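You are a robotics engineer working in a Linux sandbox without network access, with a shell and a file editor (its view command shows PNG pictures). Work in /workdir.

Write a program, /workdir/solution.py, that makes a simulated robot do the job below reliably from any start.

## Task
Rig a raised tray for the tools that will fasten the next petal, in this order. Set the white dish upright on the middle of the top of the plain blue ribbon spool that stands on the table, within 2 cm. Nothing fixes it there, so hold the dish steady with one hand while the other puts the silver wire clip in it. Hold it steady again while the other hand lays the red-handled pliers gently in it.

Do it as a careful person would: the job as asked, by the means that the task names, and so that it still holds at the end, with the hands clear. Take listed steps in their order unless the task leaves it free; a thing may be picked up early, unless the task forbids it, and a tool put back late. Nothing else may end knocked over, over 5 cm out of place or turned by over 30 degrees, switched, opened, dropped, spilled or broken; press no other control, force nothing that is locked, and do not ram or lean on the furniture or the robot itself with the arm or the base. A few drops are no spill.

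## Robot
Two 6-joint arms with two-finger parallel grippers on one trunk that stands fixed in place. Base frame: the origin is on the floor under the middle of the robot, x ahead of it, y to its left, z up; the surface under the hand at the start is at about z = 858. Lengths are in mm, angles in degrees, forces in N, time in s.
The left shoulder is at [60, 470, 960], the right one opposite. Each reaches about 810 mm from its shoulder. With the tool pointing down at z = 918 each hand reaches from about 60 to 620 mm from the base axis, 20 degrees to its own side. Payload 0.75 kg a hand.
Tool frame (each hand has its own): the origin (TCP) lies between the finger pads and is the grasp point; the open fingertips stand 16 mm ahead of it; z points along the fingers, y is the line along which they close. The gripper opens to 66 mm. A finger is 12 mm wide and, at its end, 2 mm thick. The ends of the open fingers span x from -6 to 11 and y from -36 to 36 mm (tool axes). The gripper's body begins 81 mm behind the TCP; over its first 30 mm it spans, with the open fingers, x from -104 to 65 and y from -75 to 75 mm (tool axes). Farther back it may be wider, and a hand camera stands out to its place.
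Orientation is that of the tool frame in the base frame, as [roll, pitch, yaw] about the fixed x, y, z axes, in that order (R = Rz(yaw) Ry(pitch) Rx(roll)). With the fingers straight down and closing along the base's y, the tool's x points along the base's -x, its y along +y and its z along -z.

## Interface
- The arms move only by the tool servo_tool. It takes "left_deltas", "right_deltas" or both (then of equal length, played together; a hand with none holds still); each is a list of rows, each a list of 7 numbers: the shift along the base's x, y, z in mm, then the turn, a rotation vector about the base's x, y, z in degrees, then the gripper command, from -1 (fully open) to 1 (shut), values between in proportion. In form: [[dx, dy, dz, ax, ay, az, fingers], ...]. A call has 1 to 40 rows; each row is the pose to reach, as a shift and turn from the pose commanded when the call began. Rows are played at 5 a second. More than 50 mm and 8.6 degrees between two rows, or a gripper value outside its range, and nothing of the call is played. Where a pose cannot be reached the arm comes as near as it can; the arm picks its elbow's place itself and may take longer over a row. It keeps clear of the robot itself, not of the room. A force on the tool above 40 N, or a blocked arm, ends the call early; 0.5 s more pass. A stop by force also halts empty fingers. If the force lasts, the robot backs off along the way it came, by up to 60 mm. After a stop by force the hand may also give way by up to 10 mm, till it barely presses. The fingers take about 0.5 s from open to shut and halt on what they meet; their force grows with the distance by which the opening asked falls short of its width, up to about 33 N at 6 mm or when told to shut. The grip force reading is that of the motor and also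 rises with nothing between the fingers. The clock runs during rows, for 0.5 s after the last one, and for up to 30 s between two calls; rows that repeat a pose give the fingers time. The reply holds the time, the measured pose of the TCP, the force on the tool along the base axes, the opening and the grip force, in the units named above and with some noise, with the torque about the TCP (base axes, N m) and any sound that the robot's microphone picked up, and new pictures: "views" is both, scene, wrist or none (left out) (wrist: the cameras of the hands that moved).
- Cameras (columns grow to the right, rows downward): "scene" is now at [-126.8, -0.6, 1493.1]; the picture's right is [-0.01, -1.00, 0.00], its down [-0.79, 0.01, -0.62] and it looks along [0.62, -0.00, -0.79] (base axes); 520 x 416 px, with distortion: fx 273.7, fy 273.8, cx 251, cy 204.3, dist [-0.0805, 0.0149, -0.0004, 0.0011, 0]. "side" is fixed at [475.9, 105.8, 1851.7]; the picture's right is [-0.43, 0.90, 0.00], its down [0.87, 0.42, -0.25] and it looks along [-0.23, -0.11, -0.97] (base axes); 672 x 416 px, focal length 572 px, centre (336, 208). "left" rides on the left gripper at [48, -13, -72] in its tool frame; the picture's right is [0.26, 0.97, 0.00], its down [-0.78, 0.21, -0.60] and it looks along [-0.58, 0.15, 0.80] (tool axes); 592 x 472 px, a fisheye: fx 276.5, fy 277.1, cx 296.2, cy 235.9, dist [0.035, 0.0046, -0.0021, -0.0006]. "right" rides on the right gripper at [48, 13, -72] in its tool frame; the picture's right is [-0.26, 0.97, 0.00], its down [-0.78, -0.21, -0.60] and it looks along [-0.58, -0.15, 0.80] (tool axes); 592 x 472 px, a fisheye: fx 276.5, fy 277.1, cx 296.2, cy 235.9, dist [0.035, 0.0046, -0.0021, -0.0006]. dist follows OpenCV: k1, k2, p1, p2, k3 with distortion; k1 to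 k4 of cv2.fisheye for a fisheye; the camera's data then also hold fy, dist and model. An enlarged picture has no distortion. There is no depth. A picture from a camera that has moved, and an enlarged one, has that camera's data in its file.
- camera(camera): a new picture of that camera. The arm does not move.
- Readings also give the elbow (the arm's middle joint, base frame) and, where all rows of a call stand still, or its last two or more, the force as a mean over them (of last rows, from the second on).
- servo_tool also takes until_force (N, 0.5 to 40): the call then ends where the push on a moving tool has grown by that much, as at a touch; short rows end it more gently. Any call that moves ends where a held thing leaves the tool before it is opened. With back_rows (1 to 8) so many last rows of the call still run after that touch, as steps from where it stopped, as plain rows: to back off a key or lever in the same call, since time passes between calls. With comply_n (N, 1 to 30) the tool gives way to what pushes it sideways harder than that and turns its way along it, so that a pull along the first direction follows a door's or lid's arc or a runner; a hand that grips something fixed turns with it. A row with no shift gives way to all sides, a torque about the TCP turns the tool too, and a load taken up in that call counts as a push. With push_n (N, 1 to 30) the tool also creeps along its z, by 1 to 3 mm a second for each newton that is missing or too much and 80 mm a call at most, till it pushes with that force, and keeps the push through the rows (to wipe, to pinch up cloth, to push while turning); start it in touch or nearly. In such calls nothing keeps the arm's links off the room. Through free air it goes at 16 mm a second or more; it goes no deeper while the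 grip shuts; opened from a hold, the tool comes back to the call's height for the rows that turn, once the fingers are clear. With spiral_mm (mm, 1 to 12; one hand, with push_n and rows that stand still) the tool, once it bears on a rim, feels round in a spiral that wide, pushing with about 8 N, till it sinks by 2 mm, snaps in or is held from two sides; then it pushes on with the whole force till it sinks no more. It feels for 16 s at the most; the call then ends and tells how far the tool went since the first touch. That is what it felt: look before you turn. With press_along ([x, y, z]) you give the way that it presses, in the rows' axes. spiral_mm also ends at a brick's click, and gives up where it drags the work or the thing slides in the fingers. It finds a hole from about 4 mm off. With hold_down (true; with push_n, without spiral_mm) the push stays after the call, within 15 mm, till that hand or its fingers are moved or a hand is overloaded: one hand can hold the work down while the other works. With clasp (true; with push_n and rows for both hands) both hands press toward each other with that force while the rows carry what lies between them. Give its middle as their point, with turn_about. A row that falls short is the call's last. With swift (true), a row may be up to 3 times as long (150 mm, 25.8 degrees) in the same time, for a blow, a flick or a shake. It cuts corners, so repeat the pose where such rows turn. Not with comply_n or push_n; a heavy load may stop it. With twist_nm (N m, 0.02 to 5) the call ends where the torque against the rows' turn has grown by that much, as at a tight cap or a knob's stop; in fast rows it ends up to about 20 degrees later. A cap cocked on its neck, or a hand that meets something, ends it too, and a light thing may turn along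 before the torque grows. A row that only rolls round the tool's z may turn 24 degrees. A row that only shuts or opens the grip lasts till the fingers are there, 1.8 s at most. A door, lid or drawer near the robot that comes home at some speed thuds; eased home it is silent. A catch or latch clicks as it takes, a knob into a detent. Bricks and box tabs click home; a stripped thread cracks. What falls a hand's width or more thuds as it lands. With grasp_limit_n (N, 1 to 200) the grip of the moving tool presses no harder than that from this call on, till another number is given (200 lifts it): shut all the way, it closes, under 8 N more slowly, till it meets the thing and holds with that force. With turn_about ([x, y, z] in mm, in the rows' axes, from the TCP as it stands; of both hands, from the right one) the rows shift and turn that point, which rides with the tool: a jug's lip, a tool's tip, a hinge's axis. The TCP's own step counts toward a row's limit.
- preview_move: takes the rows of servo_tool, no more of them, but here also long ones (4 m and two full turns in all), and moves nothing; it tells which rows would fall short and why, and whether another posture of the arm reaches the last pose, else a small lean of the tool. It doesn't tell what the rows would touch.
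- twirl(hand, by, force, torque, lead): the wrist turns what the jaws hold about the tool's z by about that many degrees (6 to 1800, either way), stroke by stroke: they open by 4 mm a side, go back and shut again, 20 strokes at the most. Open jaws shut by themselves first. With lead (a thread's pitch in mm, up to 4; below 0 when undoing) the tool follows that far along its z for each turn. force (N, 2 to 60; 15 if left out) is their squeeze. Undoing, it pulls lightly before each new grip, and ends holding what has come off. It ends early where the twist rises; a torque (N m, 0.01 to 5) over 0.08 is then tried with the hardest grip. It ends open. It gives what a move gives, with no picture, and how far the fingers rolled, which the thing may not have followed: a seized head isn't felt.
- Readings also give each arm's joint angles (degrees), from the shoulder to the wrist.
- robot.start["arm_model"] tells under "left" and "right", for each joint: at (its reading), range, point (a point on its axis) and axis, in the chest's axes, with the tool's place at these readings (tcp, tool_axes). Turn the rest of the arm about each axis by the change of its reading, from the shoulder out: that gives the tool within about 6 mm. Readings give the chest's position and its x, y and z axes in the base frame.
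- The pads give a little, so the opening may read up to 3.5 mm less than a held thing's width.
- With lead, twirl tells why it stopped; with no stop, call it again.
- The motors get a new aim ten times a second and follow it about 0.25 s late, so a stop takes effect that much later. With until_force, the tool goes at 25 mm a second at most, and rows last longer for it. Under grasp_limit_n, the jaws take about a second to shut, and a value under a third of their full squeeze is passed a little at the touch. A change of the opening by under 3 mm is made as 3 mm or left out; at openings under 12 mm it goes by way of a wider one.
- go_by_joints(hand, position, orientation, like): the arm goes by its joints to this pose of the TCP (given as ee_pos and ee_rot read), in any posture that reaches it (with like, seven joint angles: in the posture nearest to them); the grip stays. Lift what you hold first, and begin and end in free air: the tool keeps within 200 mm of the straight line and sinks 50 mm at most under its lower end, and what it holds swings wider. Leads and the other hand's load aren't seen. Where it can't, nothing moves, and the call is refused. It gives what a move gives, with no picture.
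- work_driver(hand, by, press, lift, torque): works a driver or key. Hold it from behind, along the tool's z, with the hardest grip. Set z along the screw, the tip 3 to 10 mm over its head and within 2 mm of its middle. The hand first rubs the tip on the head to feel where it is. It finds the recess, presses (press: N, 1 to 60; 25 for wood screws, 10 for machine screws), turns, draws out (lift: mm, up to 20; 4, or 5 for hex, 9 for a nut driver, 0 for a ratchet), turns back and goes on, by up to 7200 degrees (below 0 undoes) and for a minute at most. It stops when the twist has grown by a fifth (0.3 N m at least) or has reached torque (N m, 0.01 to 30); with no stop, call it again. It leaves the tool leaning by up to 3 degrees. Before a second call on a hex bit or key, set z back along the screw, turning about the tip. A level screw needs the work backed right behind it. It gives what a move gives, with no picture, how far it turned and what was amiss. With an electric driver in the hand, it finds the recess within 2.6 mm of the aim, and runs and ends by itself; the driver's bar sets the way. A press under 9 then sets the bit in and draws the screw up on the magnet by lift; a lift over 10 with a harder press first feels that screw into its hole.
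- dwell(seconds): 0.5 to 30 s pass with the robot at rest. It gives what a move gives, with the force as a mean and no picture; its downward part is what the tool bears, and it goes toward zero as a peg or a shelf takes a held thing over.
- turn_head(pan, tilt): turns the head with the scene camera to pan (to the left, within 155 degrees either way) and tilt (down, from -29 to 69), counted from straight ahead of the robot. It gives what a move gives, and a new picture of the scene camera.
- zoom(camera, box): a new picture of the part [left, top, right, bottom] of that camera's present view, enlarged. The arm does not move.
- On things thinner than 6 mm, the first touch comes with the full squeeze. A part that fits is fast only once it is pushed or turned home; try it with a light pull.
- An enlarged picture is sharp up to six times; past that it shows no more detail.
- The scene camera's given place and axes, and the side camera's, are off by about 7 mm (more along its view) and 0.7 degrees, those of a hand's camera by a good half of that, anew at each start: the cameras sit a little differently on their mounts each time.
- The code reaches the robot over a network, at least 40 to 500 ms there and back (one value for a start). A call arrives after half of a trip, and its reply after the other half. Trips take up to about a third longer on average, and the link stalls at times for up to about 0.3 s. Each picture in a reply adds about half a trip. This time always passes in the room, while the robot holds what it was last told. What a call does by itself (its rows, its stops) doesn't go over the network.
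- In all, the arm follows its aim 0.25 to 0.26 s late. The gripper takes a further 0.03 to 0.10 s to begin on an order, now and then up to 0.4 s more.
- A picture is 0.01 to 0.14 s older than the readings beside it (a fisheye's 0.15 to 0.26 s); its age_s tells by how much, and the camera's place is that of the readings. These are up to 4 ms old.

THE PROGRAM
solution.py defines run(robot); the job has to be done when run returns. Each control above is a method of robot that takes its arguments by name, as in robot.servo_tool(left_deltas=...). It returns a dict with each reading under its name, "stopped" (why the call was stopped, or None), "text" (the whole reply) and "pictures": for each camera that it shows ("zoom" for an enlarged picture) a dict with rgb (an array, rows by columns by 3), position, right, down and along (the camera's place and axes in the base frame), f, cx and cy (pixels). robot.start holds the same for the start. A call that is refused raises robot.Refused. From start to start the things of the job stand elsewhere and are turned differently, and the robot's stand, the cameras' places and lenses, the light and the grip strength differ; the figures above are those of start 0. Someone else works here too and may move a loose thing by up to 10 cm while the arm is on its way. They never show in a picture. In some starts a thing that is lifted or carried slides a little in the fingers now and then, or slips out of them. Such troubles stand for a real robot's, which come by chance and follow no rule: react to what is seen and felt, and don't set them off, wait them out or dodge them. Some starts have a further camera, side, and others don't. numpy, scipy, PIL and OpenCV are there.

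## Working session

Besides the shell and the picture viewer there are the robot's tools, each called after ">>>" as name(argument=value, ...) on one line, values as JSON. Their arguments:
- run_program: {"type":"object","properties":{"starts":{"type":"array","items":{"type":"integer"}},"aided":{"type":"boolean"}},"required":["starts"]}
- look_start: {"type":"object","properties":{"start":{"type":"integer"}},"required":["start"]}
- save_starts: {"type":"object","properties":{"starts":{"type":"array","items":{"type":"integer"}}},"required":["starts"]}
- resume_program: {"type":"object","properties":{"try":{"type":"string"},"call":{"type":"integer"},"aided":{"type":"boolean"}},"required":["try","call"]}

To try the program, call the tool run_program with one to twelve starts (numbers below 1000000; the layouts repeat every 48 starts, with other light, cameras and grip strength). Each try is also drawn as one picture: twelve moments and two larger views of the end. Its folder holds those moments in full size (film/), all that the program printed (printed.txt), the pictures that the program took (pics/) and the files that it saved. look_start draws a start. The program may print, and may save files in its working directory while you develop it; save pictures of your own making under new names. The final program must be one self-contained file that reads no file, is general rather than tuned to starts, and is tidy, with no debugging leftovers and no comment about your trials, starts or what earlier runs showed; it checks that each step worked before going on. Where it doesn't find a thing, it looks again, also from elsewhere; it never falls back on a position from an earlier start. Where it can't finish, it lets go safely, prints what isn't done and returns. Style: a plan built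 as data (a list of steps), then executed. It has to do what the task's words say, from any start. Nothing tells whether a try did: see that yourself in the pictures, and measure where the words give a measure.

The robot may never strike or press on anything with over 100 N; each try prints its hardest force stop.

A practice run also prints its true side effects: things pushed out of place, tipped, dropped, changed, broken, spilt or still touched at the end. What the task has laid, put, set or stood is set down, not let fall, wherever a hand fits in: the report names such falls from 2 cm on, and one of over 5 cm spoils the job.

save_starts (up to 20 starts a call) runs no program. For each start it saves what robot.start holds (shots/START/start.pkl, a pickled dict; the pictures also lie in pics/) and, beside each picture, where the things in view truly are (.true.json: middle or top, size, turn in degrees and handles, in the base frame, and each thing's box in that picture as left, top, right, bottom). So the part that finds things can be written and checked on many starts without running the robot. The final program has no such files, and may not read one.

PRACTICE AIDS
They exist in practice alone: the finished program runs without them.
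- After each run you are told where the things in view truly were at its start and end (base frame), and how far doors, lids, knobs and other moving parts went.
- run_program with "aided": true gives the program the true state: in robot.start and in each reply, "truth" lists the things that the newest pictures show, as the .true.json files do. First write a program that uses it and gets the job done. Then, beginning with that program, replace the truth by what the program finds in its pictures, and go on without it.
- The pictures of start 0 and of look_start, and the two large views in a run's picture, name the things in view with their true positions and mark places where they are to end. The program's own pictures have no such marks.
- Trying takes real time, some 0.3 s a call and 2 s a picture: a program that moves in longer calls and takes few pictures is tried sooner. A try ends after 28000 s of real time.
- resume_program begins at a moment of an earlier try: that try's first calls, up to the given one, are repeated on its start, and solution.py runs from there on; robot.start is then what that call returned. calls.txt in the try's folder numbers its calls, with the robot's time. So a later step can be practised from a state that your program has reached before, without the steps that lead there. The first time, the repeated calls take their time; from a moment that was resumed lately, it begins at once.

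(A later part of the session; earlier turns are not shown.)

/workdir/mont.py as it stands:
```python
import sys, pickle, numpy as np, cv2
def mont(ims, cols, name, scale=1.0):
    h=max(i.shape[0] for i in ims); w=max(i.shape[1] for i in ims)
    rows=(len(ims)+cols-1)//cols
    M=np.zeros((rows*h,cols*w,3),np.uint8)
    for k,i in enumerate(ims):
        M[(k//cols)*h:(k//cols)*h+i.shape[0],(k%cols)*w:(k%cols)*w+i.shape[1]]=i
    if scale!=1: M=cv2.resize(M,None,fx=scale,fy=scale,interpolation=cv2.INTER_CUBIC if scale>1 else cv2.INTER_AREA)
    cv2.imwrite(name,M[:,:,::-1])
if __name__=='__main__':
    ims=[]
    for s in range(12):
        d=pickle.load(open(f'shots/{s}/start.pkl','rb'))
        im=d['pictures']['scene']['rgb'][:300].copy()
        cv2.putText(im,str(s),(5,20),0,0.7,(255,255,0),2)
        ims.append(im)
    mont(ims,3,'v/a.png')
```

View /workdir/v/a.png

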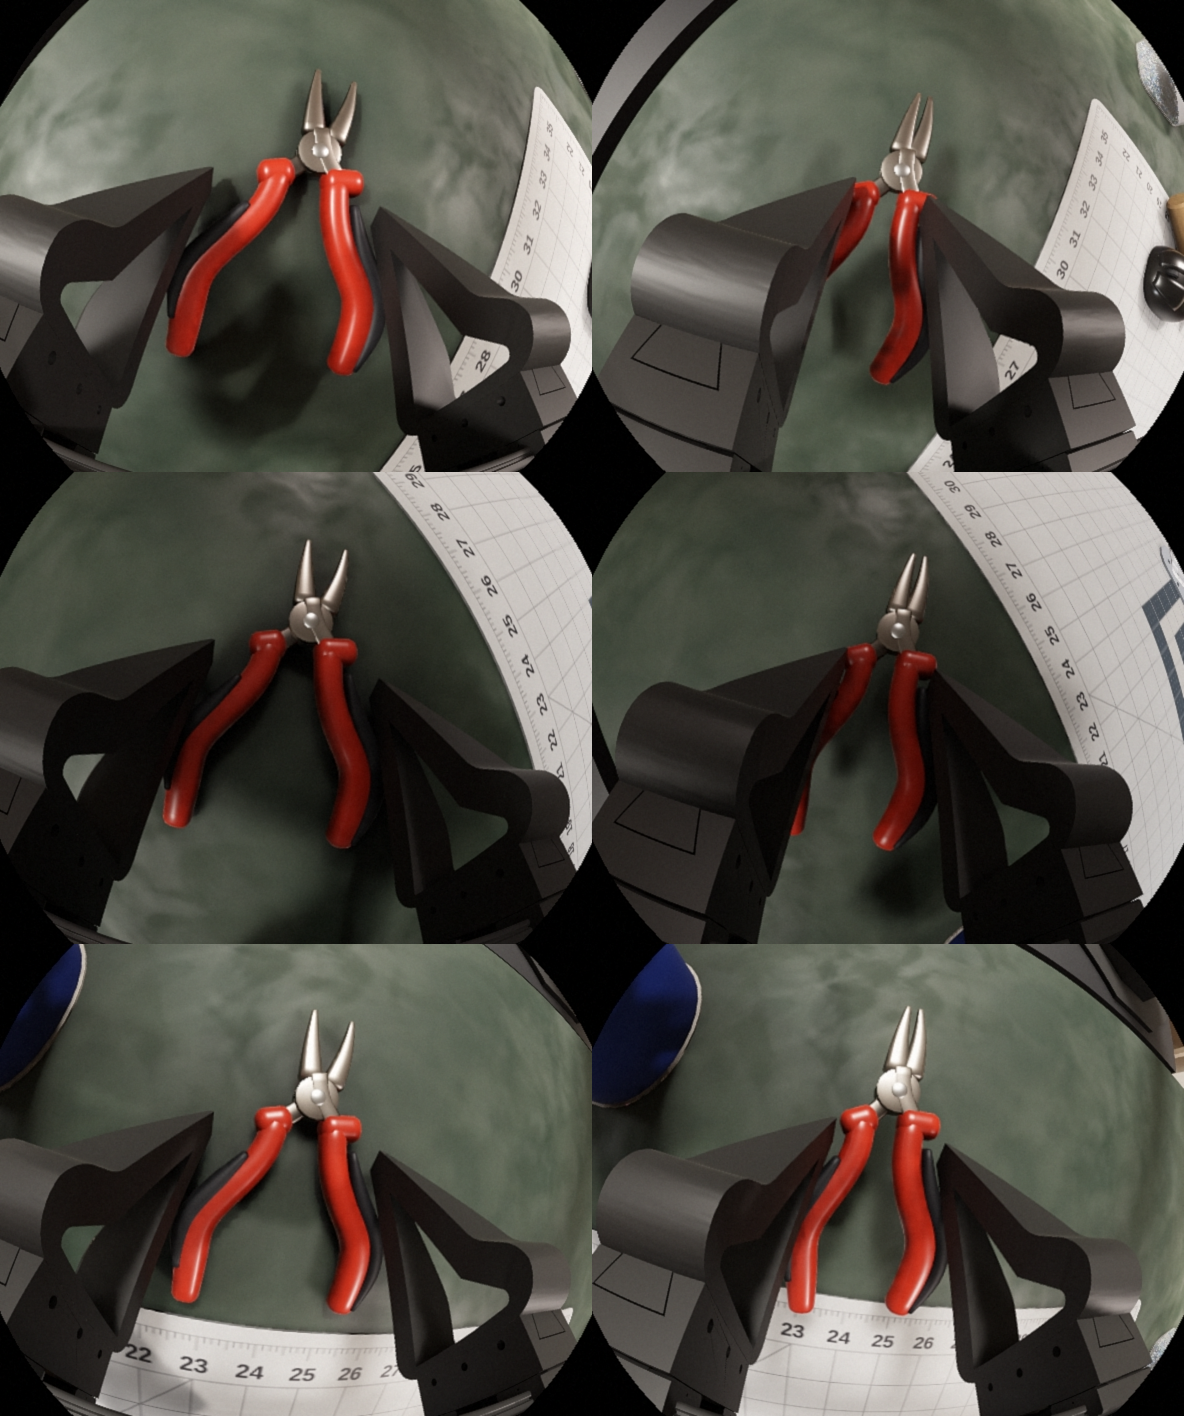

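```bash
cd /workdir && grep -v "move " runs/011_start22/dev.txt | cut -c1-200 | sed -n 1,110p | grep -v "^ *[0-9]* *[0-9]* *outline.*, 0\.[0-3]"; ls runs/011_start22/pics | grep png | head -40 | tr '\n' ' '; python3 -c "
from mont import *
ims=[cv2.imread(f'runs/011_start0/pics/{n}.png')[:,:,::-1] for n in ('081_left','084_left','101_left','047_right','054_right','637_left')]
mont(ims,2,'v/a.png')"
```

```text
  0     0 > survey
  1     4       TRUE dish (333.0, -215.0, 875.0) -179.0 0
  1     4       TRUE spool (424.0, 99.0, 892.0) -175.0 0
  1     4       TRUE clip (318.0, 15.0, 863.0) 95.0 0
  1     4       TRUE pliers (379.0, 301.0, 864.0) 97.0 0
  6    11       outline (<[431.2  94.2 872.1] y0 t1.0>, 0.96)
  6    11     find_bare_spool = <[431.2  94.2 872.1] y0 t1.0> 
  6    11       outline (<[ 348.5 -216.9  863. ] y0 t0.9>, 1.00)
  6    11       outline (<[ 347.4 -216.4  863.8] y0 t4.3>, 0.66)
  6    11     find_dish = <[ 348.5 -216.9  863. ] y0 t0.9> 
  6    11   spool <[443.7  96.3 858. ] y0 t0.0> dish <[ 348.5 -216.9  858. ] y0 t0.0> off 327.4 head [ 12.5   2.1 -14.1]
  6    11 > gauge_hands
  8    18     look left <[ 435.2  160.6 1008. ] y136 t150.7> w 66.0
  8    18       outline (<[419.2  98.3 858.5] y-0 t0.9>, 0.79)
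  8    18     find_bare_spool = <[419.2  98.3 858.5] y-0 t0.9> 
 10    20     look left <[ 377.8  104.7 1017.9] y135 t150.3> w 66.0
 10    20       outline (<[419.1  98.8 857.2] y-0 t1.0>, 0.84)
 10    20     find_bare_spool = <[419.1  98.8 857.2] y-0 t1.0> 
 10    20     correct left seen-true [-24.6   2.4  -0.8] tilt 1.0 now [22.6 -4.1  0.4] [ 0.7 -0.7 -0.3]
 12    26       outline (<[444.1  96.4 857.6] y0 t1.0>, 0.97)
 12    26     find_bare_spool = <[444.1  96.4 857.6] y0 t1.0> 
 14    33     look right <[ 448.6   31.7 1001.7] y-124 t150.9> w 66.0
 14    33       outline (<[417.4  92.9 856.4] y-0 t1.7>, 0.79)
 14    33     find_bare_spool = <[417.4  92.9 856.4] y-0 t1.7> 
 16    36     look right <[ 381.4   75.3 1010.2] y-124 t151.0> w 66.0
 16    36       outline (<[419.   94.5 853.7] y-0 t1.9>, 0.84)
 16    36     find_bare_spool = <[419.   94.5 853.7] y-0 t1.9> 
 16    36     correct right seen-true [-24.7  -1.8  -4.3] tilt 1.9 now [19.1  2.2  2.9] [ 0.3 -1.9 -1.6]
 18    44       outline (<[444.   96.4 857.7] y0 t1.0>, 0.97)
 18    44     find_bare_spool = <[444.   96.4 857.7] y0 t1.0> 
 18    44 > take_dish
 18    44     plan_dish = Move(-2.2 right z=[0.05, 0.44, -0.9] f0 goal=<[443.7  96.4 926. ] y-12 t0.0> [264.0, 0.0, 0.0]) 
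 18    44 > pinch_dish right (264.00, False, 0.00)
 21    50     look right <[ 339.5 -288.7  946.2] y174 t154.4> w 28.1
 21    50       outline (<[ 353.1 -207.1  865.8] y-0 t3.1>, 0.68)
 21    50       outline (<[ 364.6 -214.1  847.3] y0 t7.4>, 0.47)
 21    50       outline (<[ 358.1 -187.6  851.3] y-0 t9.6>, 0.49)
 21    50     find_dish = <[ 353.1 -207.1  865.8] y-0 t3.1> 
 21    50     correct right seen-true [0.  0.  7.8] tilt 3.1 now [21.1  6.3 -0.7] [-2.6 -0.5 -1.6]
 23    53     look right <[ 347.  -273.7  919.3] y174 t154.0> w 28.1
 23    53       outline (<[ 354.3 -207.2  858.1] y0 t0.4>, 0.70)
 23    53       outline (<[ 354.4 -207.2  858.2] y0 t0.4>, 0.70)
 23    53       outline (<[ 354.4 -207.1  858. ] y0 t0.4>, 0.70)
 23    53     find_dish = <[ 354.3 -207.2  858.1] y0 t0.4> 
 23    53     correct right seen-true [0.  0.  0.1] tilt 0.4 now [21.5  6.1 -0.9] [-2.5 -0.1 -1.6]
 26    62       TRUE dish (328.0, -213.0, 878.0) -172.0 5
 27    64       TRUE dish (329.0, -214.0, 901.0) -171.0 5
 28    64     look right <[ 349.  -259.8  912.9] y174 t154.0> w 4.2
 28    64       outline (<[ 352.  -199.5  881.3] y-0 t7.7>, 0.41)
 28    64       outline (<[ 353.8 -191.5  878.6] y0 t9.0>, 0.41)
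 28    64       outline (<[ 351.6 -206.   885. ] y0 t5.2>, 0.53)
 28    64     find_dish = <[ 351.6 -206.   885. ] y0 t5.2> 
 28    64 > set_dish
 29    69       TRUE dish (376.0, -62.0, 894.0) -177.0 3
 30    71       TRUE dish (378.0, -58.0, 968.0) -178.0 3
 31    75       TRUE dish (424.0, 93.0, 966.0) 175.0 2
 32    76       TRUE dish (423.0, 92.0, 964.0) 176.0 1
 33    76     look right <[431.4  44.4 975.9] y162 t155.4> w 4.2
 33    76     find_dish = None 
 33    76 PRINT Trouble: the dish is not in the fingers.
 33    76 > let_go_safely
 34    86       TRUE dish (386.0, -27.0, 947.0) -180.0 2
 35    94       TRUE dish (331.0, -209.0, 929.0) -172.0 4
 36    98       TRUE dish (325.0, -232.0, 927.0) -172.0 5
 36    98 > put_down right <[ 348.8 -258.8  887.7] y174 t154.0>
 37   100       TRUE dish (327.0, -214.0, 902.0) -171.0 4
 38   102       TRUE dish (329.0, -211.0, 888.0) -171.0 5
 39   103       TRUE dish (328.0, -212.0, 887.0) -171.0 5
 40   104       TRUE dish (328.0, -211.0, 886.0) -171.0 5
 41   106       TRUE dish (328.0, -211.0, 884.0) -171.0 5
 42   107       TRUE dish (327.0, -211.0, 882.0) -171.0 5
 43   108       TRUE dish (328.0, -211.0, 880.0) -171.0 5
 44   109       TRUE dish (327.0, -211.0, 880.0) -171.0 5
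 45   110       TRUE dish (328.0, -211.0, 878.0) -171.0 5
 46   111       TRUE dish (328.0, -211.0, 877.0) -171.0 5
 47   112       TRUE dish (328.0, -211.0, 878.0) -171.0 5
 48   113       TRUE dish (329.0, -210.0, 878.0) -172.0 6
 48   113     feel right lim 24.0 drift [-0.2  1.2] 0.0/7 0.9/7 2.8/7 4.7/8 5.9/8 8.3/7 8.8/8 10.5/6 11.5/8 11.8/9 12.2/10
 48   113     -> True
 49   117       TRUE dish (329.0, -208.0, 875.0) -170.0 0
 50   120 > survey
 55   126       outline (<[497.5 106.1 838.6] y0 t2.0>, 0.93)
 55   126     find_dish = None 
 55   126       outline (<[443.8  96.4 858. ] y0 t1.1>, 0.95)
 55   126     find_bare_spool = <[443.8  96.4 858. ] y0 t1.1> 
 55   126       outline (<[ 345.  -210.1  862.6] y0 t1.0>, 1.00)
 55   126       outline (<[ 345.1 -210.2  862.5] y0 t1.0>, 1.00)
 55   126     find_dish = <[ 345.  -210.1  862.6] y0 t1.0> 
 55   126   spool <[443.8  96.4 858. ] y0 t0.0> dish <[ 345.  -210.1  858. ] y0 t0.0> off 322.1 head [ 12.5   2.1 -14.1]
 55   126 > gauge_hands
 55   126 > take_dish
 55   126     plan_dish = Move(-2.1 right z=[0.05, 0.44, -0.9] f0 goal=<[443.8  96.4 926. ] y-12 t0.0> [264.0, 0.0, 0.0]) 
 55   126 > pinch_dish right (264.00, False, 0.00)
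 58   133     look right <[ 336.8 -283.2  944.7] y174 t154.5> w 28.2
 58   133       outline (<[ 349.3 -200.4  858.3] y-0 t0.2>, 0.69)
 58   133       outline (<[ 345.3 -215.6  870.9] y-0 t5.5>, 0.57)
 58   133     find_dish = <[ 349.3 -200.4  858.3] y-0 t0.2> 
 58   133     correct right seen-true [0.  0.  0.3] tilt 0.2 now [21.3  5.9 -1.5] [-2.3 -0.3 -1.6]
 60   136     look right <[ 341.1 -268.1  919.1] y174 t154.0> w 28.2
 60   136       outline (<[ 350.1 -200.6  857.8] y-0 t0.1>, 0.70)
000_left.png 000_right.png 000_scene.png 000_side.png 004_scene.png 005_zoom.png 006_zoom.png 007_zoom.png 010_left.png 012_left.png 015_zoom.png 018_right.png 020_right.png 023_zoom.png 027_right.png 029_right.png 036_right.png 043_right.png 068_scene.png 069_zoom.png 070_zoom.png 071_zoom.png 075_right.png 077_right.png 084_right.png 090_right.png 095_right.png 111_scene.png 112_zoom.png 113_zoom.png 114_zoom.png 115_zoom.png 119_left.png 121_left.png 127_left.png 148_scene.png 149_zoom.png 150_zoom.png 151_zoom.png 154_left.png 
```

View /workdir/v/a.png

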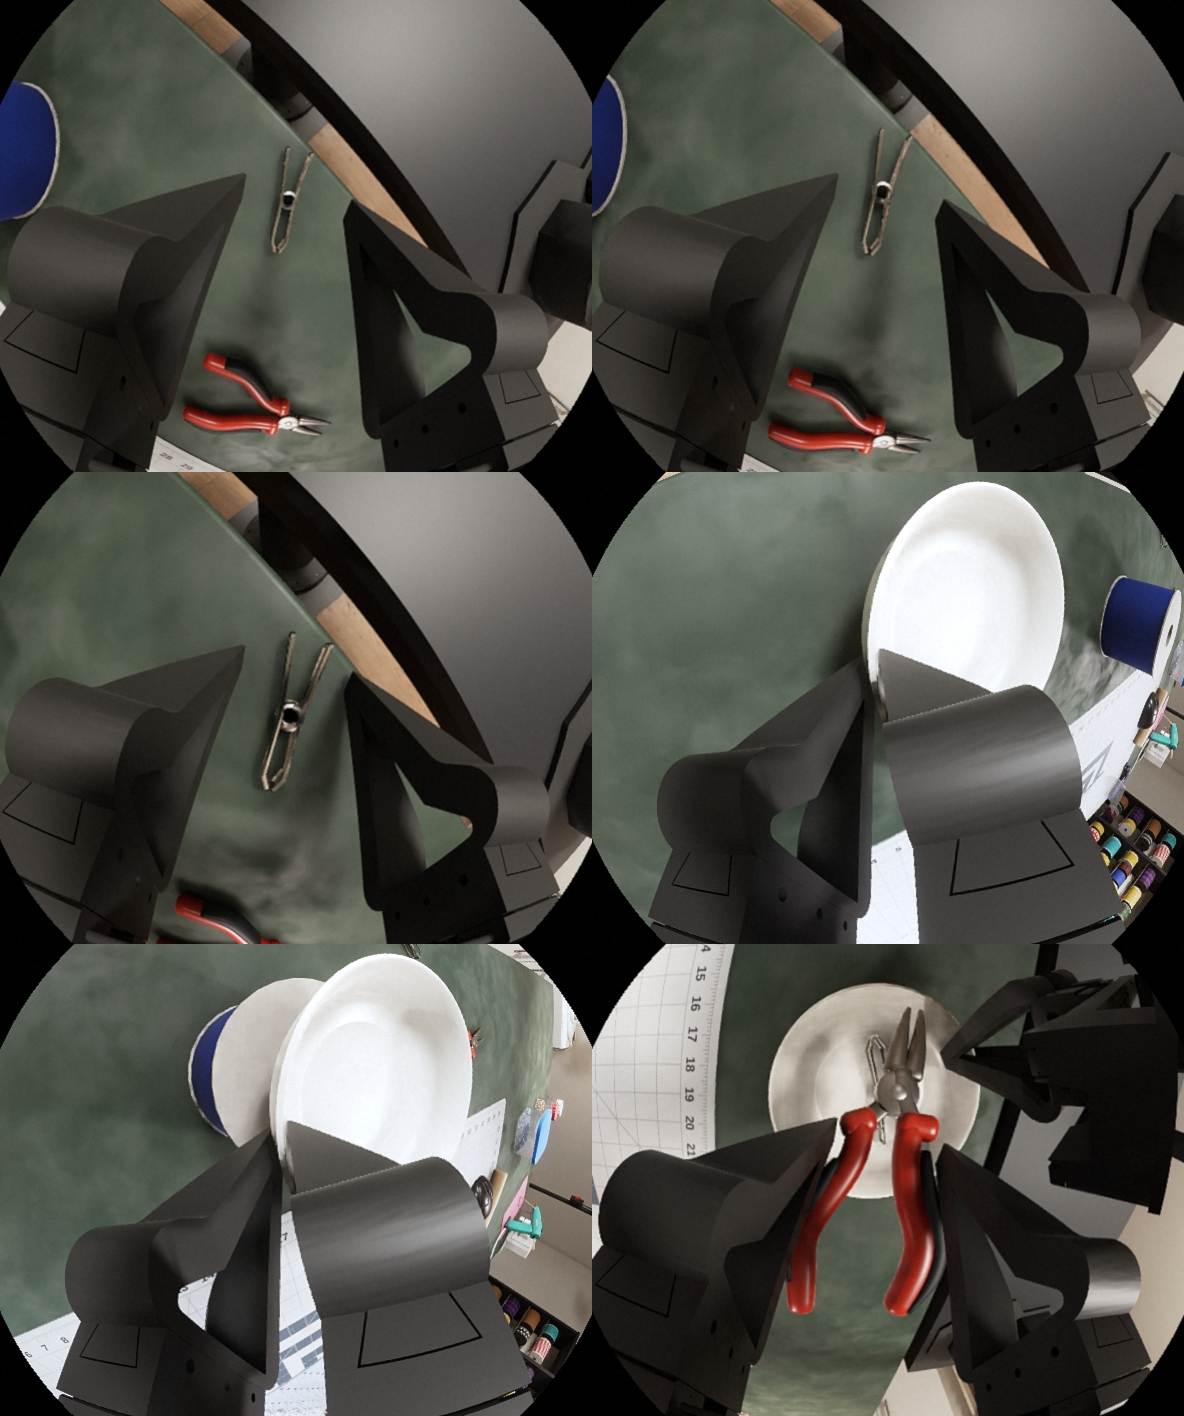

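```bash
cd /workdir && ls && wc -l src/*.py && cat build.sh && cat src/10_geometry.py src/20_view.py
```

```text
an1.py
an2.py
an3.py
an4.py
an5.py
an6.py
base.py
build.sh
cal0.pkl
cal2.pkl
cal5.pkl
dev.py
exp1.py
exp2.py
exp3.py
exp4.py
mont.py
p0.txt
p1.txt
pics
runs
shots
solution.py
src
start0
summ.py
t1.py
t2.py
t3.py
t4.py
t5.py
t6.py
v
  120 src/10_geometry.py
  119 src/20_view.py
  151 src/30_round.py
  135 src/40_tools.py
  262 src/50_arm.py
  215 src/60_plan.py
  198 src/70_room.py
  336 src/80_job.py
   90 src/dev_common.py
 1626 total
#!/bin/bash
cd /workdir
if [ "$1" = final ]; then cat src/[1-9]*.py > solution.py; else cat src/[1-9]*.py src/dev_common.py $1 > solution.py; fi
python3 -c "compile(open('solution.py').read(),'s','exec')" && wc -l solution.py
from collections import namedtuple
from copy import copy
from functools import partial
from itertools import dropwhile, product

import cv2
import numpy as np
from scipy.ndimage import map_coordinates
from scipy.optimize import least_squares, minimize
from scipy.spatial.distance import cdist
from scipy.spatial.transform import Rotation

# ----------------------------------------------------------------------------
# Sizes (mm) and geometry
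# ----------------------------------------------------------------------------
TABLE = 858.0
WORK_MIDDLE, WORK_HALF = np.array([410.0, 0.0, TABLE]), np.array([200.0, 470.0])
SPOOL_RADIUS, SPOOL_HEIGHT, SPOOL_FLANGE, SPOOL_BORE = 50.0, 68.0, 2.0, 12.8
DISH_RADIUS, DISH_HEIGHT, DISH_FLOOR = 55.0, 33.0, 4.0
FINGERTIP, FULL_OPENING = 16.0, 66.0

UP = np.array([0.0, 0.0, 1.0])
TOOL_DOWN = np.diag([-1.0, 1.0, -1.0])


class Trouble(Exception):
    """A step did not work out."""


def turn(vector):
    """Rotation matrix of a rotation vector in degrees."""
    return Rotation.from_rotvec(np.radians(vector)).as_matrix()


def turn_vector(matrix):
    return np.degrees(Rotation.from_matrix(matrix).as_rotvec())


def turn_between(a, b):
    """Shortest rotation vector that takes the unit vector a to b."""
    axis = np.cross(a, b)
    size = np.linalg.norm(axis)
    return axis / max(size, 1e-9) * np.degrees(np.arctan2(size, np.dot(a, b)))


def heading(degrees):
    """Level unit vector(s) at the given azimuth(s)."""
    a = np.radians(degrees)
    return np.stack([np.cos(a), np.sin(a), np.zeros_like(a)], -1)


def azimuth(vector):
    return np.degrees(np.arctan2(vector[1], vector[0]))


def wrap(degrees):
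    return (degrees + 180.0) % 360.0 - 180.0


def unit(vectors):
    return vectors / np.maximum(np.linalg.norm(vectors, axis=-1, keepdims=True), 1e-9)


def level_distance(a, b):
    return float(np.hypot(a[0] - b[0], a[1] - b[1]))


class Pose(namedtuple("Pose", "p R")):
    """Position and axes (columns of R) of a frame."""

    def __matmul__(self, other):
        return Pose(self.p + self.R @ other.p, self.R @ other.R)

    def inverse(self):
        return Pose(-self.R.T @ self.p, self.R.T)

    def apply(self, points):
        return np.asarray(points, float) @ self.R.T + self.p

    def shifted(self, shift):
        return Pose(self.p + shift, self.R)

    def backed(self, distance):
        """The frame drawn back along its own z."""
        return self.shifted(-distance * self.R[:, 2])

    def nudged(self, change):
        """The frame after a shift and a turn about its origin, given as six numbers."""
        return Pose(self.p + change[:3], turn(change[3:]) @ self.R)

    def way_to(self, other):
        """The six numbers that nudge this frame onto another."""
        return np.r_[other.p - self.p, turn_vector(other.R @ self.R.T)]

    @property
    def yaw(self):
        return float(azimuth(self.R[:, 0]))

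    @property
    def tilt(self):
        return float(np.degrees(np.arccos(np.clip(self.R[2, 2], -1.0, 1.0))))


def upright(position, yaw=0.0):
    return Pose(np.asarray(position, float), turn(UP * yaw))


def on_table(position, yaw=0.0, height=0.0):
    return upright([position[0], position[1], TABLE + height], yaw)


def turned(vector):
    return Pose(np.zeros(3), turn(vector))


def tool_axes(yaw, lean=0.0, toward=0.0):
    """Fingers down at this yaw, then the wrist leant toward an azimuth."""
    return turn(heading(toward + 90.0) * lean) @ turn(UP * yaw) @ TOOL_DOWN


# ----------------------------------------------------------------------------
# Pictures
# ----------------------------------------------------------------------------
class View:
    """A picture with its camera; `correction` maps the camera's given frame to the room."""

    def __init__(self, picture, correction=None):
        self.rgb = np.asarray(picture["rgb"], np.float32)
        self.free = np.full(self.rgb.shape[:2], 255, np.uint8)
        u, _, vt = np.linalg.svd(np.array([picture[k] for k in ("right", "down", "along")], float).T)
        self.pose = Pose(np.array(picture["position"], float), u @ vt)
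        if correction is not None:
            self.pose = correction @ self.pose
        self.focal = np.array([picture["f"], picture.get("fy", picture["f"])], float)
        self.centre = np.array([picture["cx"], picture["cy"]], float)
        self.model = picture.get("model")
        self.dist = picture.get("dist")

    def project(self, points):
        x, y, z = np.moveaxis((np.asarray(points, float) - self.pose.p) @ self.pose.R, -1, 0)
        k = self.dist
        if self.model == "fisheye":
            r = np.hypot(x, y) + 1e-9
            t = np.minimum(np.arctan2(r, z), 1.6)
            gain = t * np.polyval([k[3], k[2], k[1], k[0], 1.0], t * t) / r
            a, b = x * gain, y * gain
        else:
            z = np.maximum(z, 1.0)
            a, b = x / z, y / z
            if self.model == "radial":
                r2 = np.minimum(a * a + b * b, 4.0)
                gain = np.polyval([k[4], k[1], k[0], 1.0], r2)
                a, b = (a * gain + 2 * k[2] * a * b + k[3] * (r2 + 2 * a * a),
                        b * gain + 2 * k[3] * a * b + k[2] * (r2 + 2 * b * b))
        return np.stack([a, b], -1) * self.focal + self.centre

    def pixel_size(self, point):
        return float(np.linalg.norm(point - self.pose.p) / self.focal[0])

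    def cover(self, points):
        """Mark the hull of these points as not seen."""
        corners = np.clip(self.project(points), -5e3, 5e3).astype(np.int32)
        cv2.fillConvexPoly(self.free, cv2.convexHull(corners), 0)

    def hide(self, balls):
        """Mark what lies behind these balls (x, y, z, radius) as not seen."""
        for *middle, radius in balls:
            ray = np.array(middle) - self.pose.p
            if ray @ self.pose.R[:, 2] > radius:
                across = turn(turn_between(UP, unit(ray)))
                self.cover(middle + radius * heading(np.arange(0, 360, 30)) @ across.T)

    def without(self, hulls):
        """A copy of the view in which these hulls are not seen."""
        view = copy(self)
        view.free = self.free.copy()
        for points in hulls:
            view.cover(points)
        return view

    def read(self, pixels, image=None):
        """Colours at a grid of pixels, and which of them are seen."""
        pixels = np.ascontiguousarray(pixels, np.float32)
        values = cv2.remap(self.rgb if image is None else image, pixels, None, cv2.INTER_LINEAR,
                           borderMode=cv2.BORDER_REPLICATE)
        return values, cv2.remap(self.free, pixels, None, cv2.INTER_LINEAR) > 250


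class Map:
    """What some views show of a plane (the x-y plane of `frame`), on a grid of `cell` mm."""

    def __init__(self, views, frame, half, cell):
        xs, ys = (np.arange(-h, h + cell, cell) for h in np.broadcast_to(half, 2))
        self.frame, self.cell = frame, cell
        self.points = frame.apply(np.stack(np.meshgrid(xs, ys, [0.0], indexing="ij"), -1)[:, :, 0])
        total = np.zeros(self.points.shape, np.float32)
        weight = np.zeros(total.shape[:2], np.float32)
        for view in views:
            blur = 0.4 * cell / view.pixel_size(frame.p)
            image = cv2.GaussianBlur(view.rgb, (0, 0), blur) if blur > 0.5 else view.rgb
            colours, seen = view.read(view.project(self.points), image)
            share = np.minimum(cv2.distanceTransform(seen.astype(np.uint8), cv2.DIST_L1, 3), 30.0)
            total += colours * share[..., None]
            weight += share
        self.rgb = total / np.maximum(weight, 1e-6)[..., None]
        self.seen = cv2.erode((weight > 0).astype(np.uint8), np.ones((5, 5), np.uint8)) > 0

    def peaks(self, score, count, spacing):
        """Grid indices of the highest well-separated scores."""
        score = score.copy()
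        reach = int(spacing / self.cell)
        for _ in range(count):
            i, j = np.unravel_index(np.argmax(score), score.shape)
            yield i, j
            score[max(i - reach, 0):i + reach + 1, max(j - reach, 0):j + reach + 1] = -np.inf


def most_central(views, point):
    return min(views, key=lambda view: np.linalg.norm(view.project(point) - np.array(view.free.shape[::-1]) / 2))


def onto_level(view, point, height):
    """Where the line of sight to a point passes this height."""
    ray = point - view.pose.p
    return point + ray * (height - point[2]) / ray[2]


def brightness(rgb):
    return np.log(rgb.mean(-1) + 12.0)


def blueness(rgb):
    return np.clip(4.0 * (rgb[..., 2] - rgb[..., :2].max(-1)) / (rgb[..., 2] + 15.0) - 0.6, 0.0, 1.0)


def redness(rgb):
    return np.clip(4.0 * (rgb[..., 0] - rgb[..., 1:].max(-1)) / (rgb[..., 0] + 20.0) - 0.7, 0.0, 1.0)
```

```bash
cd /workdir && cat src/30_round.py src/40_tools.py
```

```text
# ----------------------------------------------------------------------------
# Finding the spool and the dish: both have their origin in the middle of the foot
# ----------------------------------------------------------------------------
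def circle_centres(plane, radius, count):
    """The likeliest middles of circles of about this radius in a map."""
    grey = cv2.GaussianBlur(brightness(plane.rgb), (0, 0), 1.0)
    gx, gy = np.gradient(grey)
    gain = plane.seen / (gx * gx + gy * gy + 0.012 ** 2)
    steps = np.arange(-int(1.2 * radius / plane.cell), int(1.2 * radius / plane.cell) + 1) * plane.cell
    x, y = np.meshgrid(steps, steps, indexing="ij")
    r = np.hypot(x, y) + 1e-6
    scores = []
    for scale in (0.94, 0.97, 1.0, 1.03, 1.06):
        ring = np.exp(-0.5 * ((r - radius * scale) / plane.cell) ** 2)
        ring /= ring.sum() * r * r
        scores.append(sum(cv2.filter2D(a * gain, -1, b * ring, borderType=cv2.BORDER_CONSTANT)
                          for a, b in ((gx * gx - gy * gy, x * x - y * y), (2 * gx * gy, 2 * x * y))))
    score = np.max(scores, 0)
    return [plane.points[ij] for ij in plane.peaks(score, count, 14.0) if score[ij] > 0.2]


def ring_outline(radius, height, normals):
    """Points of a level circle, their outward directions, and their tangents."""
    return np.stack([normals * radius + UP * height, normals, np.cross(UP, normals)], 1)


def spool_outline(eye, covered=False):
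    """Edges of the spool as seen from `eye` (in its own frame)."""
    normals = heading(np.arange(0.0, 360.0, 4.0))
    facing = (normals @ eye - SPOOL_RADIUS) / np.linalg.norm(eye)
    near = normals[facing > 0.1]
    edges = [ring_outline(SPOOL_RADIUS, 0.0, near),
             ring_outline(SPOOL_RADIUS, SPOOL_HEIGHT - SPOOL_FLANGE, near)]
    if not covered:
        edges += [ring_outline(SPOOL_RADIUS, SPOOL_HEIGHT, normals[facing < 0.0]),
                  ring_outline(SPOOL_BORE, SPOOL_HEIGHT, normals[::3]) * [[1], [-1], [1]]]
    return np.concatenate(edges)


def dish_outline(eye):
    return ring_outline(DISH_RADIUS, DISH_HEIGHT, heading(np.arange(0.0, 360.0, 3.0)))


def fit_outline(view, pose, outline, tilt_slack=4.0):
    """Move `pose` till its outline lies on edges of the picture. Returns it and the share that is on an edge."""
    slack = np.array([30.0, 30.0, 30.0, tilt_slack, tilt_slack, 0.0])
    grey = cv2.GaussianBlur(view.rgb.mean(-1), (0, 0), 0.7)
    pixel = view.pixel_size(pose.p)
    change = np.zeros(6)
    for search in (7.0, 4.0, 2.5, 1.3, 1.3):
        now = pose.nudged(change)
        edges = outline(now.inverse().apply(view.pose.p))
        if len(edges) < 12:
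            return pose, 0.0
        points = edges[:, 0]
        at, out, along = (view.project(now.apply(points + d)) for d in (0.0, edges[:, 1], edges[:, 2]))
        normals = unit((along - at)[:, ::-1] * [1, -1])
        normals *= np.sign(np.sum(normals * (out - at), 1))[:, None]
        reach = max(search / pixel, 2.0)
        steps = np.arange(-reach - 1.0, reach + 1.25, 0.25)
        profile, seen = view.read(at[:, None] + steps[:, None] * normals[:, None], grey)
        drop = (profile[:, :-8] - profile[:, 8:]) / (profile.max(1, keepdims=True) + 12.0)
        strength = np.maximum(drop, -0.5 * drop)
        best = np.argmax(strength * np.exp(-0.5 * (steps[4:-4] / reach) ** 2), 1)
        weight = np.clip(strength[np.arange(len(best)), best] / 0.04 - 0.3, 0.0, 1.0) * seen.all(1)
        found = at + steps[4:-4][best][:, None] * normals
        spread = max(0.15 * reach, 0.4)

        def misses(x):
            return np.sum((view.project(pose.nudged(x * slack).apply(points)) - found) * normals, 1)

        def residuals(x):
            miss = misses(x) / spread
            return np.r_[weight * np.sign(miss) * np.sqrt(np.log1p(miss * miss)), 0.5 * x]

        x = least_squares(residuals, change / np.maximum(slack, 1e-9), max_nfev=15).x
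        change = x * slack
    hit = (np.abs(misses(x)) < max(0.5 / pixel, 0.7)) & (weight > 0.3)
    return pose.nudged(change), float(hit.mean())


def colours_on(view, pose, points):
    colours, seen = view.read(view.project(pose.apply(points))[None])
    return colours[seen]


def shows_ribbon(view, pose):
    facing = azimuth(pose.inverse().apply(view.pose.p)) + np.arange(-45.0, 46.0, 9.0)
    wall = np.concatenate([heading(facing) * (SPOOL_RADIUS - 2.0) + UP * z for z in (12.0, 25.0, 38.0)])
    colours = colours_on(view, pose, wall)
    return len(colours) > 6 and blueness(colours).mean() > 0.4


def shows_china(view, pose):
    """Whether the inside of a dish here would look white."""
    normals = heading(np.arange(0.0, 360.0, 10.0))
    colours = colours_on(view, pose, np.concatenate([normals * r + UP * DISH_HEIGHT for r in (30.0, 45.0)]))
    if len(colours) < 20:
        return False
    middle = np.median(colours, 0)
    return middle.mean() > 70.0 and np.ptp(middle) < 0.25 * middle.max()


def find_round(views, frame, half, radius, height, outline, looks_right):
    """The best-fitting round thing whose foot stands on the plane of `frame`, or None."""
    lift = frame.R[:, 2] * height
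    best, best_share = None, 0.42
    for middle in circle_centres(Map(views, frame.shifted(lift), half, 1.5), radius, 4):
        guess = Pose(middle - lift, frame.R)
        view = most_central(views, middle)
        if looks_right(view, guess):
            pose, share = fit_outline(view, guess, outline)
            if share > best_share and abs((pose.p - guess.p) @ frame.R[:, 2]) < 28.0:
                best, best_share = pose, share
    return best


def find_bare_spool(views, frame, half):
    return find_round(views, frame, half, SPOOL_RADIUS, SPOOL_HEIGHT, spool_outline, shows_ribbon)


def find_dish(views, frame, half):
    return find_round(views, frame, half, DISH_RADIUS, DISH_HEIGHT, dish_outline, shows_china)


def find_covered_spool(view, frame, half):
    """The spool by its blue wall alone, within `half` mm of `frame`, or None."""
    steps = np.arange(-half, half + 1.0, 2.5)
    feet = frame.apply([(x, y, 0.0) for x in steps for y in steps])
    toward = view.pose.p - feet
    facing = np.degrees(np.arctan2(toward[:, 1], toward[:, 0]))[:, None]
    edge = np.degrees(np.arccos(np.minimum(SPOOL_RADIUS / np.linalg.norm(toward[:, :2], axis=1), 0.9)))[:, None]
    blue = cv2.GaussianBlur(blueness(view.rgb), (0, 0), 1.5)

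    def blue_at(samples):
        across, radius, height = np.transpose(samples)
        points = feet[:, None] + heading(facing + edge * across) * radius[:, None] + UP * height[:, None]
        values, seen = view.read(view.project(points), blue)
        return np.sum(values * seen, 1) / np.maximum(seen.sum(1), 0.3 * len(samples))

    fan = np.linspace(-0.8, 0.8, 9)
    wall = [(a, SPOOL_RADIUS - 2.0, z) for a in fan for z in (6.0, 20.0, 40.0, 54.0, 60.0)]
    around = [(a, SPOOL_RADIUS + 2.0, z) for a in fan for z in (-4.0, SPOOL_HEIGHT + 4.0)]
    around += [(a, SPOOL_RADIUS + 4.0, z) for a in (-1.0, 1.0) for z in (10.0, 25.0, 40.0, 55.0)]
    score = blue_at(wall) - blue_at(around)
    if score.max() < 0.3:
        return None
    pose, share = fit_outline(view, Pose(feet[np.argmax(score)], frame.R), partial(spool_outline, covered=True), 0.3)
    return pose if share > 0.3 else None


# ----------------------------------------------------------------------------
# Finding the clip and the pliers: origin at the hinge, x toward the jaws
# ----------------------------------------------------------------------------
CLIP_HALF_LENGTH, CLIP_HALF_HEIGHT = 31.0, 5.5
PLIERS_HALF_HEIGHT, PLIERS_NOSE, PLIERS_NECK = 6.5, 36.0, -21.0
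HANDLE_LINE = np.array([(-10, 15.5), (-10, 9), (-19, 10.3), (-29, 13.5), (-39, 19.5), (-49, 26.5),
                        (-58, 29.5), (-68, 30.3), (-78, 31)], float)
HANDLE_RADIUS = 5.3


def handle_cover(x, y, softness):
    """How far points of the pliers' plane are covered by a red handle, from 0 to 1."""
    points = np.stack([x, np.abs(y)], -1)[..., None, :] - HANDLE_LINE[:-1]
    runs = np.diff(HANDLE_LINE, axis=0)
    share = np.clip(np.sum(points * runs, -1) / np.sum(runs * runs, -1), 0.0, 1.0)
    distance = np.linalg.norm(points - share[..., None] * runs, axis=-1).min(-1)
    return 0.5 + 0.5 * np.tanh((HANDLE_RADIUS - distance) / softness)


def best_match(plane, reach, yaws, score_at):
    """Pose and score of the best match; `score_at(x, y)` scores the map for a template on that turned grid."""
    steps = np.arange(-int(reach / plane.cell), int(reach / plane.cell) + 1) * plane.cell
    x, y = np.meshgrid(steps, steps, indexing="ij")
    best, best_score = None, -np.inf
    for yaw in yaws:
        c, s, _ = heading(yaw)
        score = np.where(plane.seen, score_at(c * x + s * y, c * y - s * x), -np.inf)
        ij = next(plane.peaks(score, 1, 0.0))
        if score[ij] > best_score:
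            best, best_score = Pose(plane.points[ij], plane.frame.R @ turn(UP * yaw)), score[ij]
    return best, best_score


def mean_under(image, mask):
    mask = mask.astype(np.float32)
    return cv2.filter2D(image, -1, mask / mask.sum(), borderType=cv2.BORDER_CONSTANT)


def fit_pliers(view, pose, slack, squeeze=0.0):
    """Move the pliers, squeezed by so many degrees, till their handles cover the picture's red.

    `slack` is how far the pose may be off in its six degrees of freedom. Returns the pose and the match.
    """
    x, y = (grid.ravel() for grid in np.meshgrid(np.arange(-92.0, 4.0, 2.0), np.arange(-45.0, 46.0, 2.0)))
    near = handle_cover(x, y, 4.0) > 0.015
    x, y = x[near], y[near]
    c, s, _ = heading(np.sign(y) * squeeze / 2).T
    points = np.c_[c * x - s * y, s * x + c * y, np.zeros_like(x)]
    red = redness(view.rgb)
    pixel = view.pixel_size(pose.apply([-40.0, 0.0, 0.0]))
    change = np.zeros(6)

    def pixels(values):
        return view.project(pose.nudged(values * slack).apply(points))[None]

    for softness in (5.0, 2.5, 1.3):
        image = cv2.GaussianBlur(red, (0, 0), max(0.8 * softness / pixel, 0.5))
        cover = handle_cover(x, y, softness)
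        seen = view.read(pixels(change))[1][0]

        def residuals(values):
            at = pixels(values)[0, :, ::-1].T
            return np.r_[(map_coordinates(image, at, order=1, mode="nearest") - cover) * seen, 0.3 * values]

        change = least_squares(residuals, change, max_nfev=25).x
    found = view.read(pixels(change), image)[0][0] * seen
    match = np.sum(found * cover) / np.sqrt(np.sum(found ** 2) * np.sum(cover ** 2) + 1e-9)
    return pose.nudged(change * slack), float(match)


def find_pliers(views, frame, half):
    """The pliers lying on the plane of `frame`, or None."""
    plane = Map(views, frame.shifted(frame.R[:, 2] * PLIERS_HALF_HEIGHT), half, 2.5)
    red = redness(plane.rgb) * plane.seen

    def score_at(x, y):
        inside = handle_cover(x, y, 2.0)
        return mean_under(red, inside) - mean_under(red, np.maximum(handle_cover(x, y, 12.0) - inside - 0.05, 0.0))

    guess, score = best_match(plane, 100.0, np.arange(0.0, 360.0, 8.0), score_at)
    if score < 0.2:
        return None
    view = most_central(views, guess.apply([-30.0, 0.0, 0.0]))
    pose, match = fit_pliers(view, guess, [8.0, 8.0, 10.0 if view.model == "fisheye" else 0.0, 0.0, 0.0, 8.0])
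    return pose if match > 0.78 else None


def wire_map(plane):
    """How much each cell stands out from its surroundings as thin colourless wire does, from 0 to 1."""
    size = int(11.0 / plane.cell) | 1
    ground = cv2.medianBlur(np.clip(plane.rgb, 0, 255).astype(np.uint8), size).astype(np.float32)
    difference = np.abs(plane.rgb - ground).mean(-1) / (ground.mean(-1) + 25.0)
    coloured = cv2.dilate(np.maximum(redness(plane.rgb), blueness(plane.rgb)), np.ones((size, size), np.uint8))
    return np.clip(difference / 0.25 - 0.15, 0.0, 1.0) * plane.seen * (coloured < 0.6)


def find_clip(views, frame, half):
    """The clip lying on the plane of `frame` (which end is which is left open), or None."""
    plane = Map(views, frame.shifted(frame.R[:, 2] * CLIP_HALF_HEIGHT), half, 1.0 if np.max(half) > 120.0 else 0.7)
    wire = wire_map(plane)

    def score_at(x, y):
        x, y, length = x / CLIP_HALF_LENGTH, np.abs(y), np.abs(x) / CLIP_HALF_LENGTH
        parts = [mean_under(wire, (np.abs(x - middle) < 0.33) & (y < 8.0)) for middle in (-0.62, 0.0, 0.62)]
        beside = mean_under(wire, (length < 1.0) & (y > 12.0) & (y < 20.0))
        beyond = mean_under(wire, (length > 1.2) & (length < 1.7) & (y < 8.0))
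        return 0.5 * (np.min(parts, 0) + np.mean(parts, 0)) - beside - beyond

    pose, score = best_match(plane, 56.0, np.arange(0.0, 180.0, 7.5), score_at)
    if score < 0.1:
        return None
    for _ in range(3):
        x, y, _ = np.moveaxis(pose.inverse().apply(plane.points), -1, 0)
        weight = (wire * (np.abs(x) < CLIP_HALF_LENGTH + 5.0) * (np.abs(y) < 12.0)).ravel()
        points = np.c_[x.ravel(), y.ravel()]
        spread = np.cov(points.T, aweights=weight)
        swing = 0.5 * np.degrees(np.arctan2(2 * spread[0, 1], spread[0, 0] - spread[1, 1]))
        pose = pose @ upright(np.r_[np.average(points, 0, weight), 0.0], swing)
    return pose


def shows_clip_in(view, dish):
    """Whether there is wire on the dish's white floor."""
    plane = Map([view], dish.shifted(UP * (DISH_FLOOR + CLIP_HALF_HEIGHT)), 60.0, 0.7)
    inside = np.linalg.norm(plane.points - plane.frame.p, axis=-1) < 30.0
    return float(np.sum(wire_map(plane) * inside)) * plane.cell ** 2 > 40.0


def shows_pliers_in(view, dish):
    """Whether the pliers' handles begin well inside the dish's rim."""
    plane = Map([view], dish.shifted(UP * DISH_HEIGHT), 60.0, 1.0)
    inside = np.linalg.norm(plane.points - plane.frame.p, axis=-1) < 44.0
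    return float(np.sum(redness(plane.rgb) * inside)) * plane.cell ** 2 > 250.0
```

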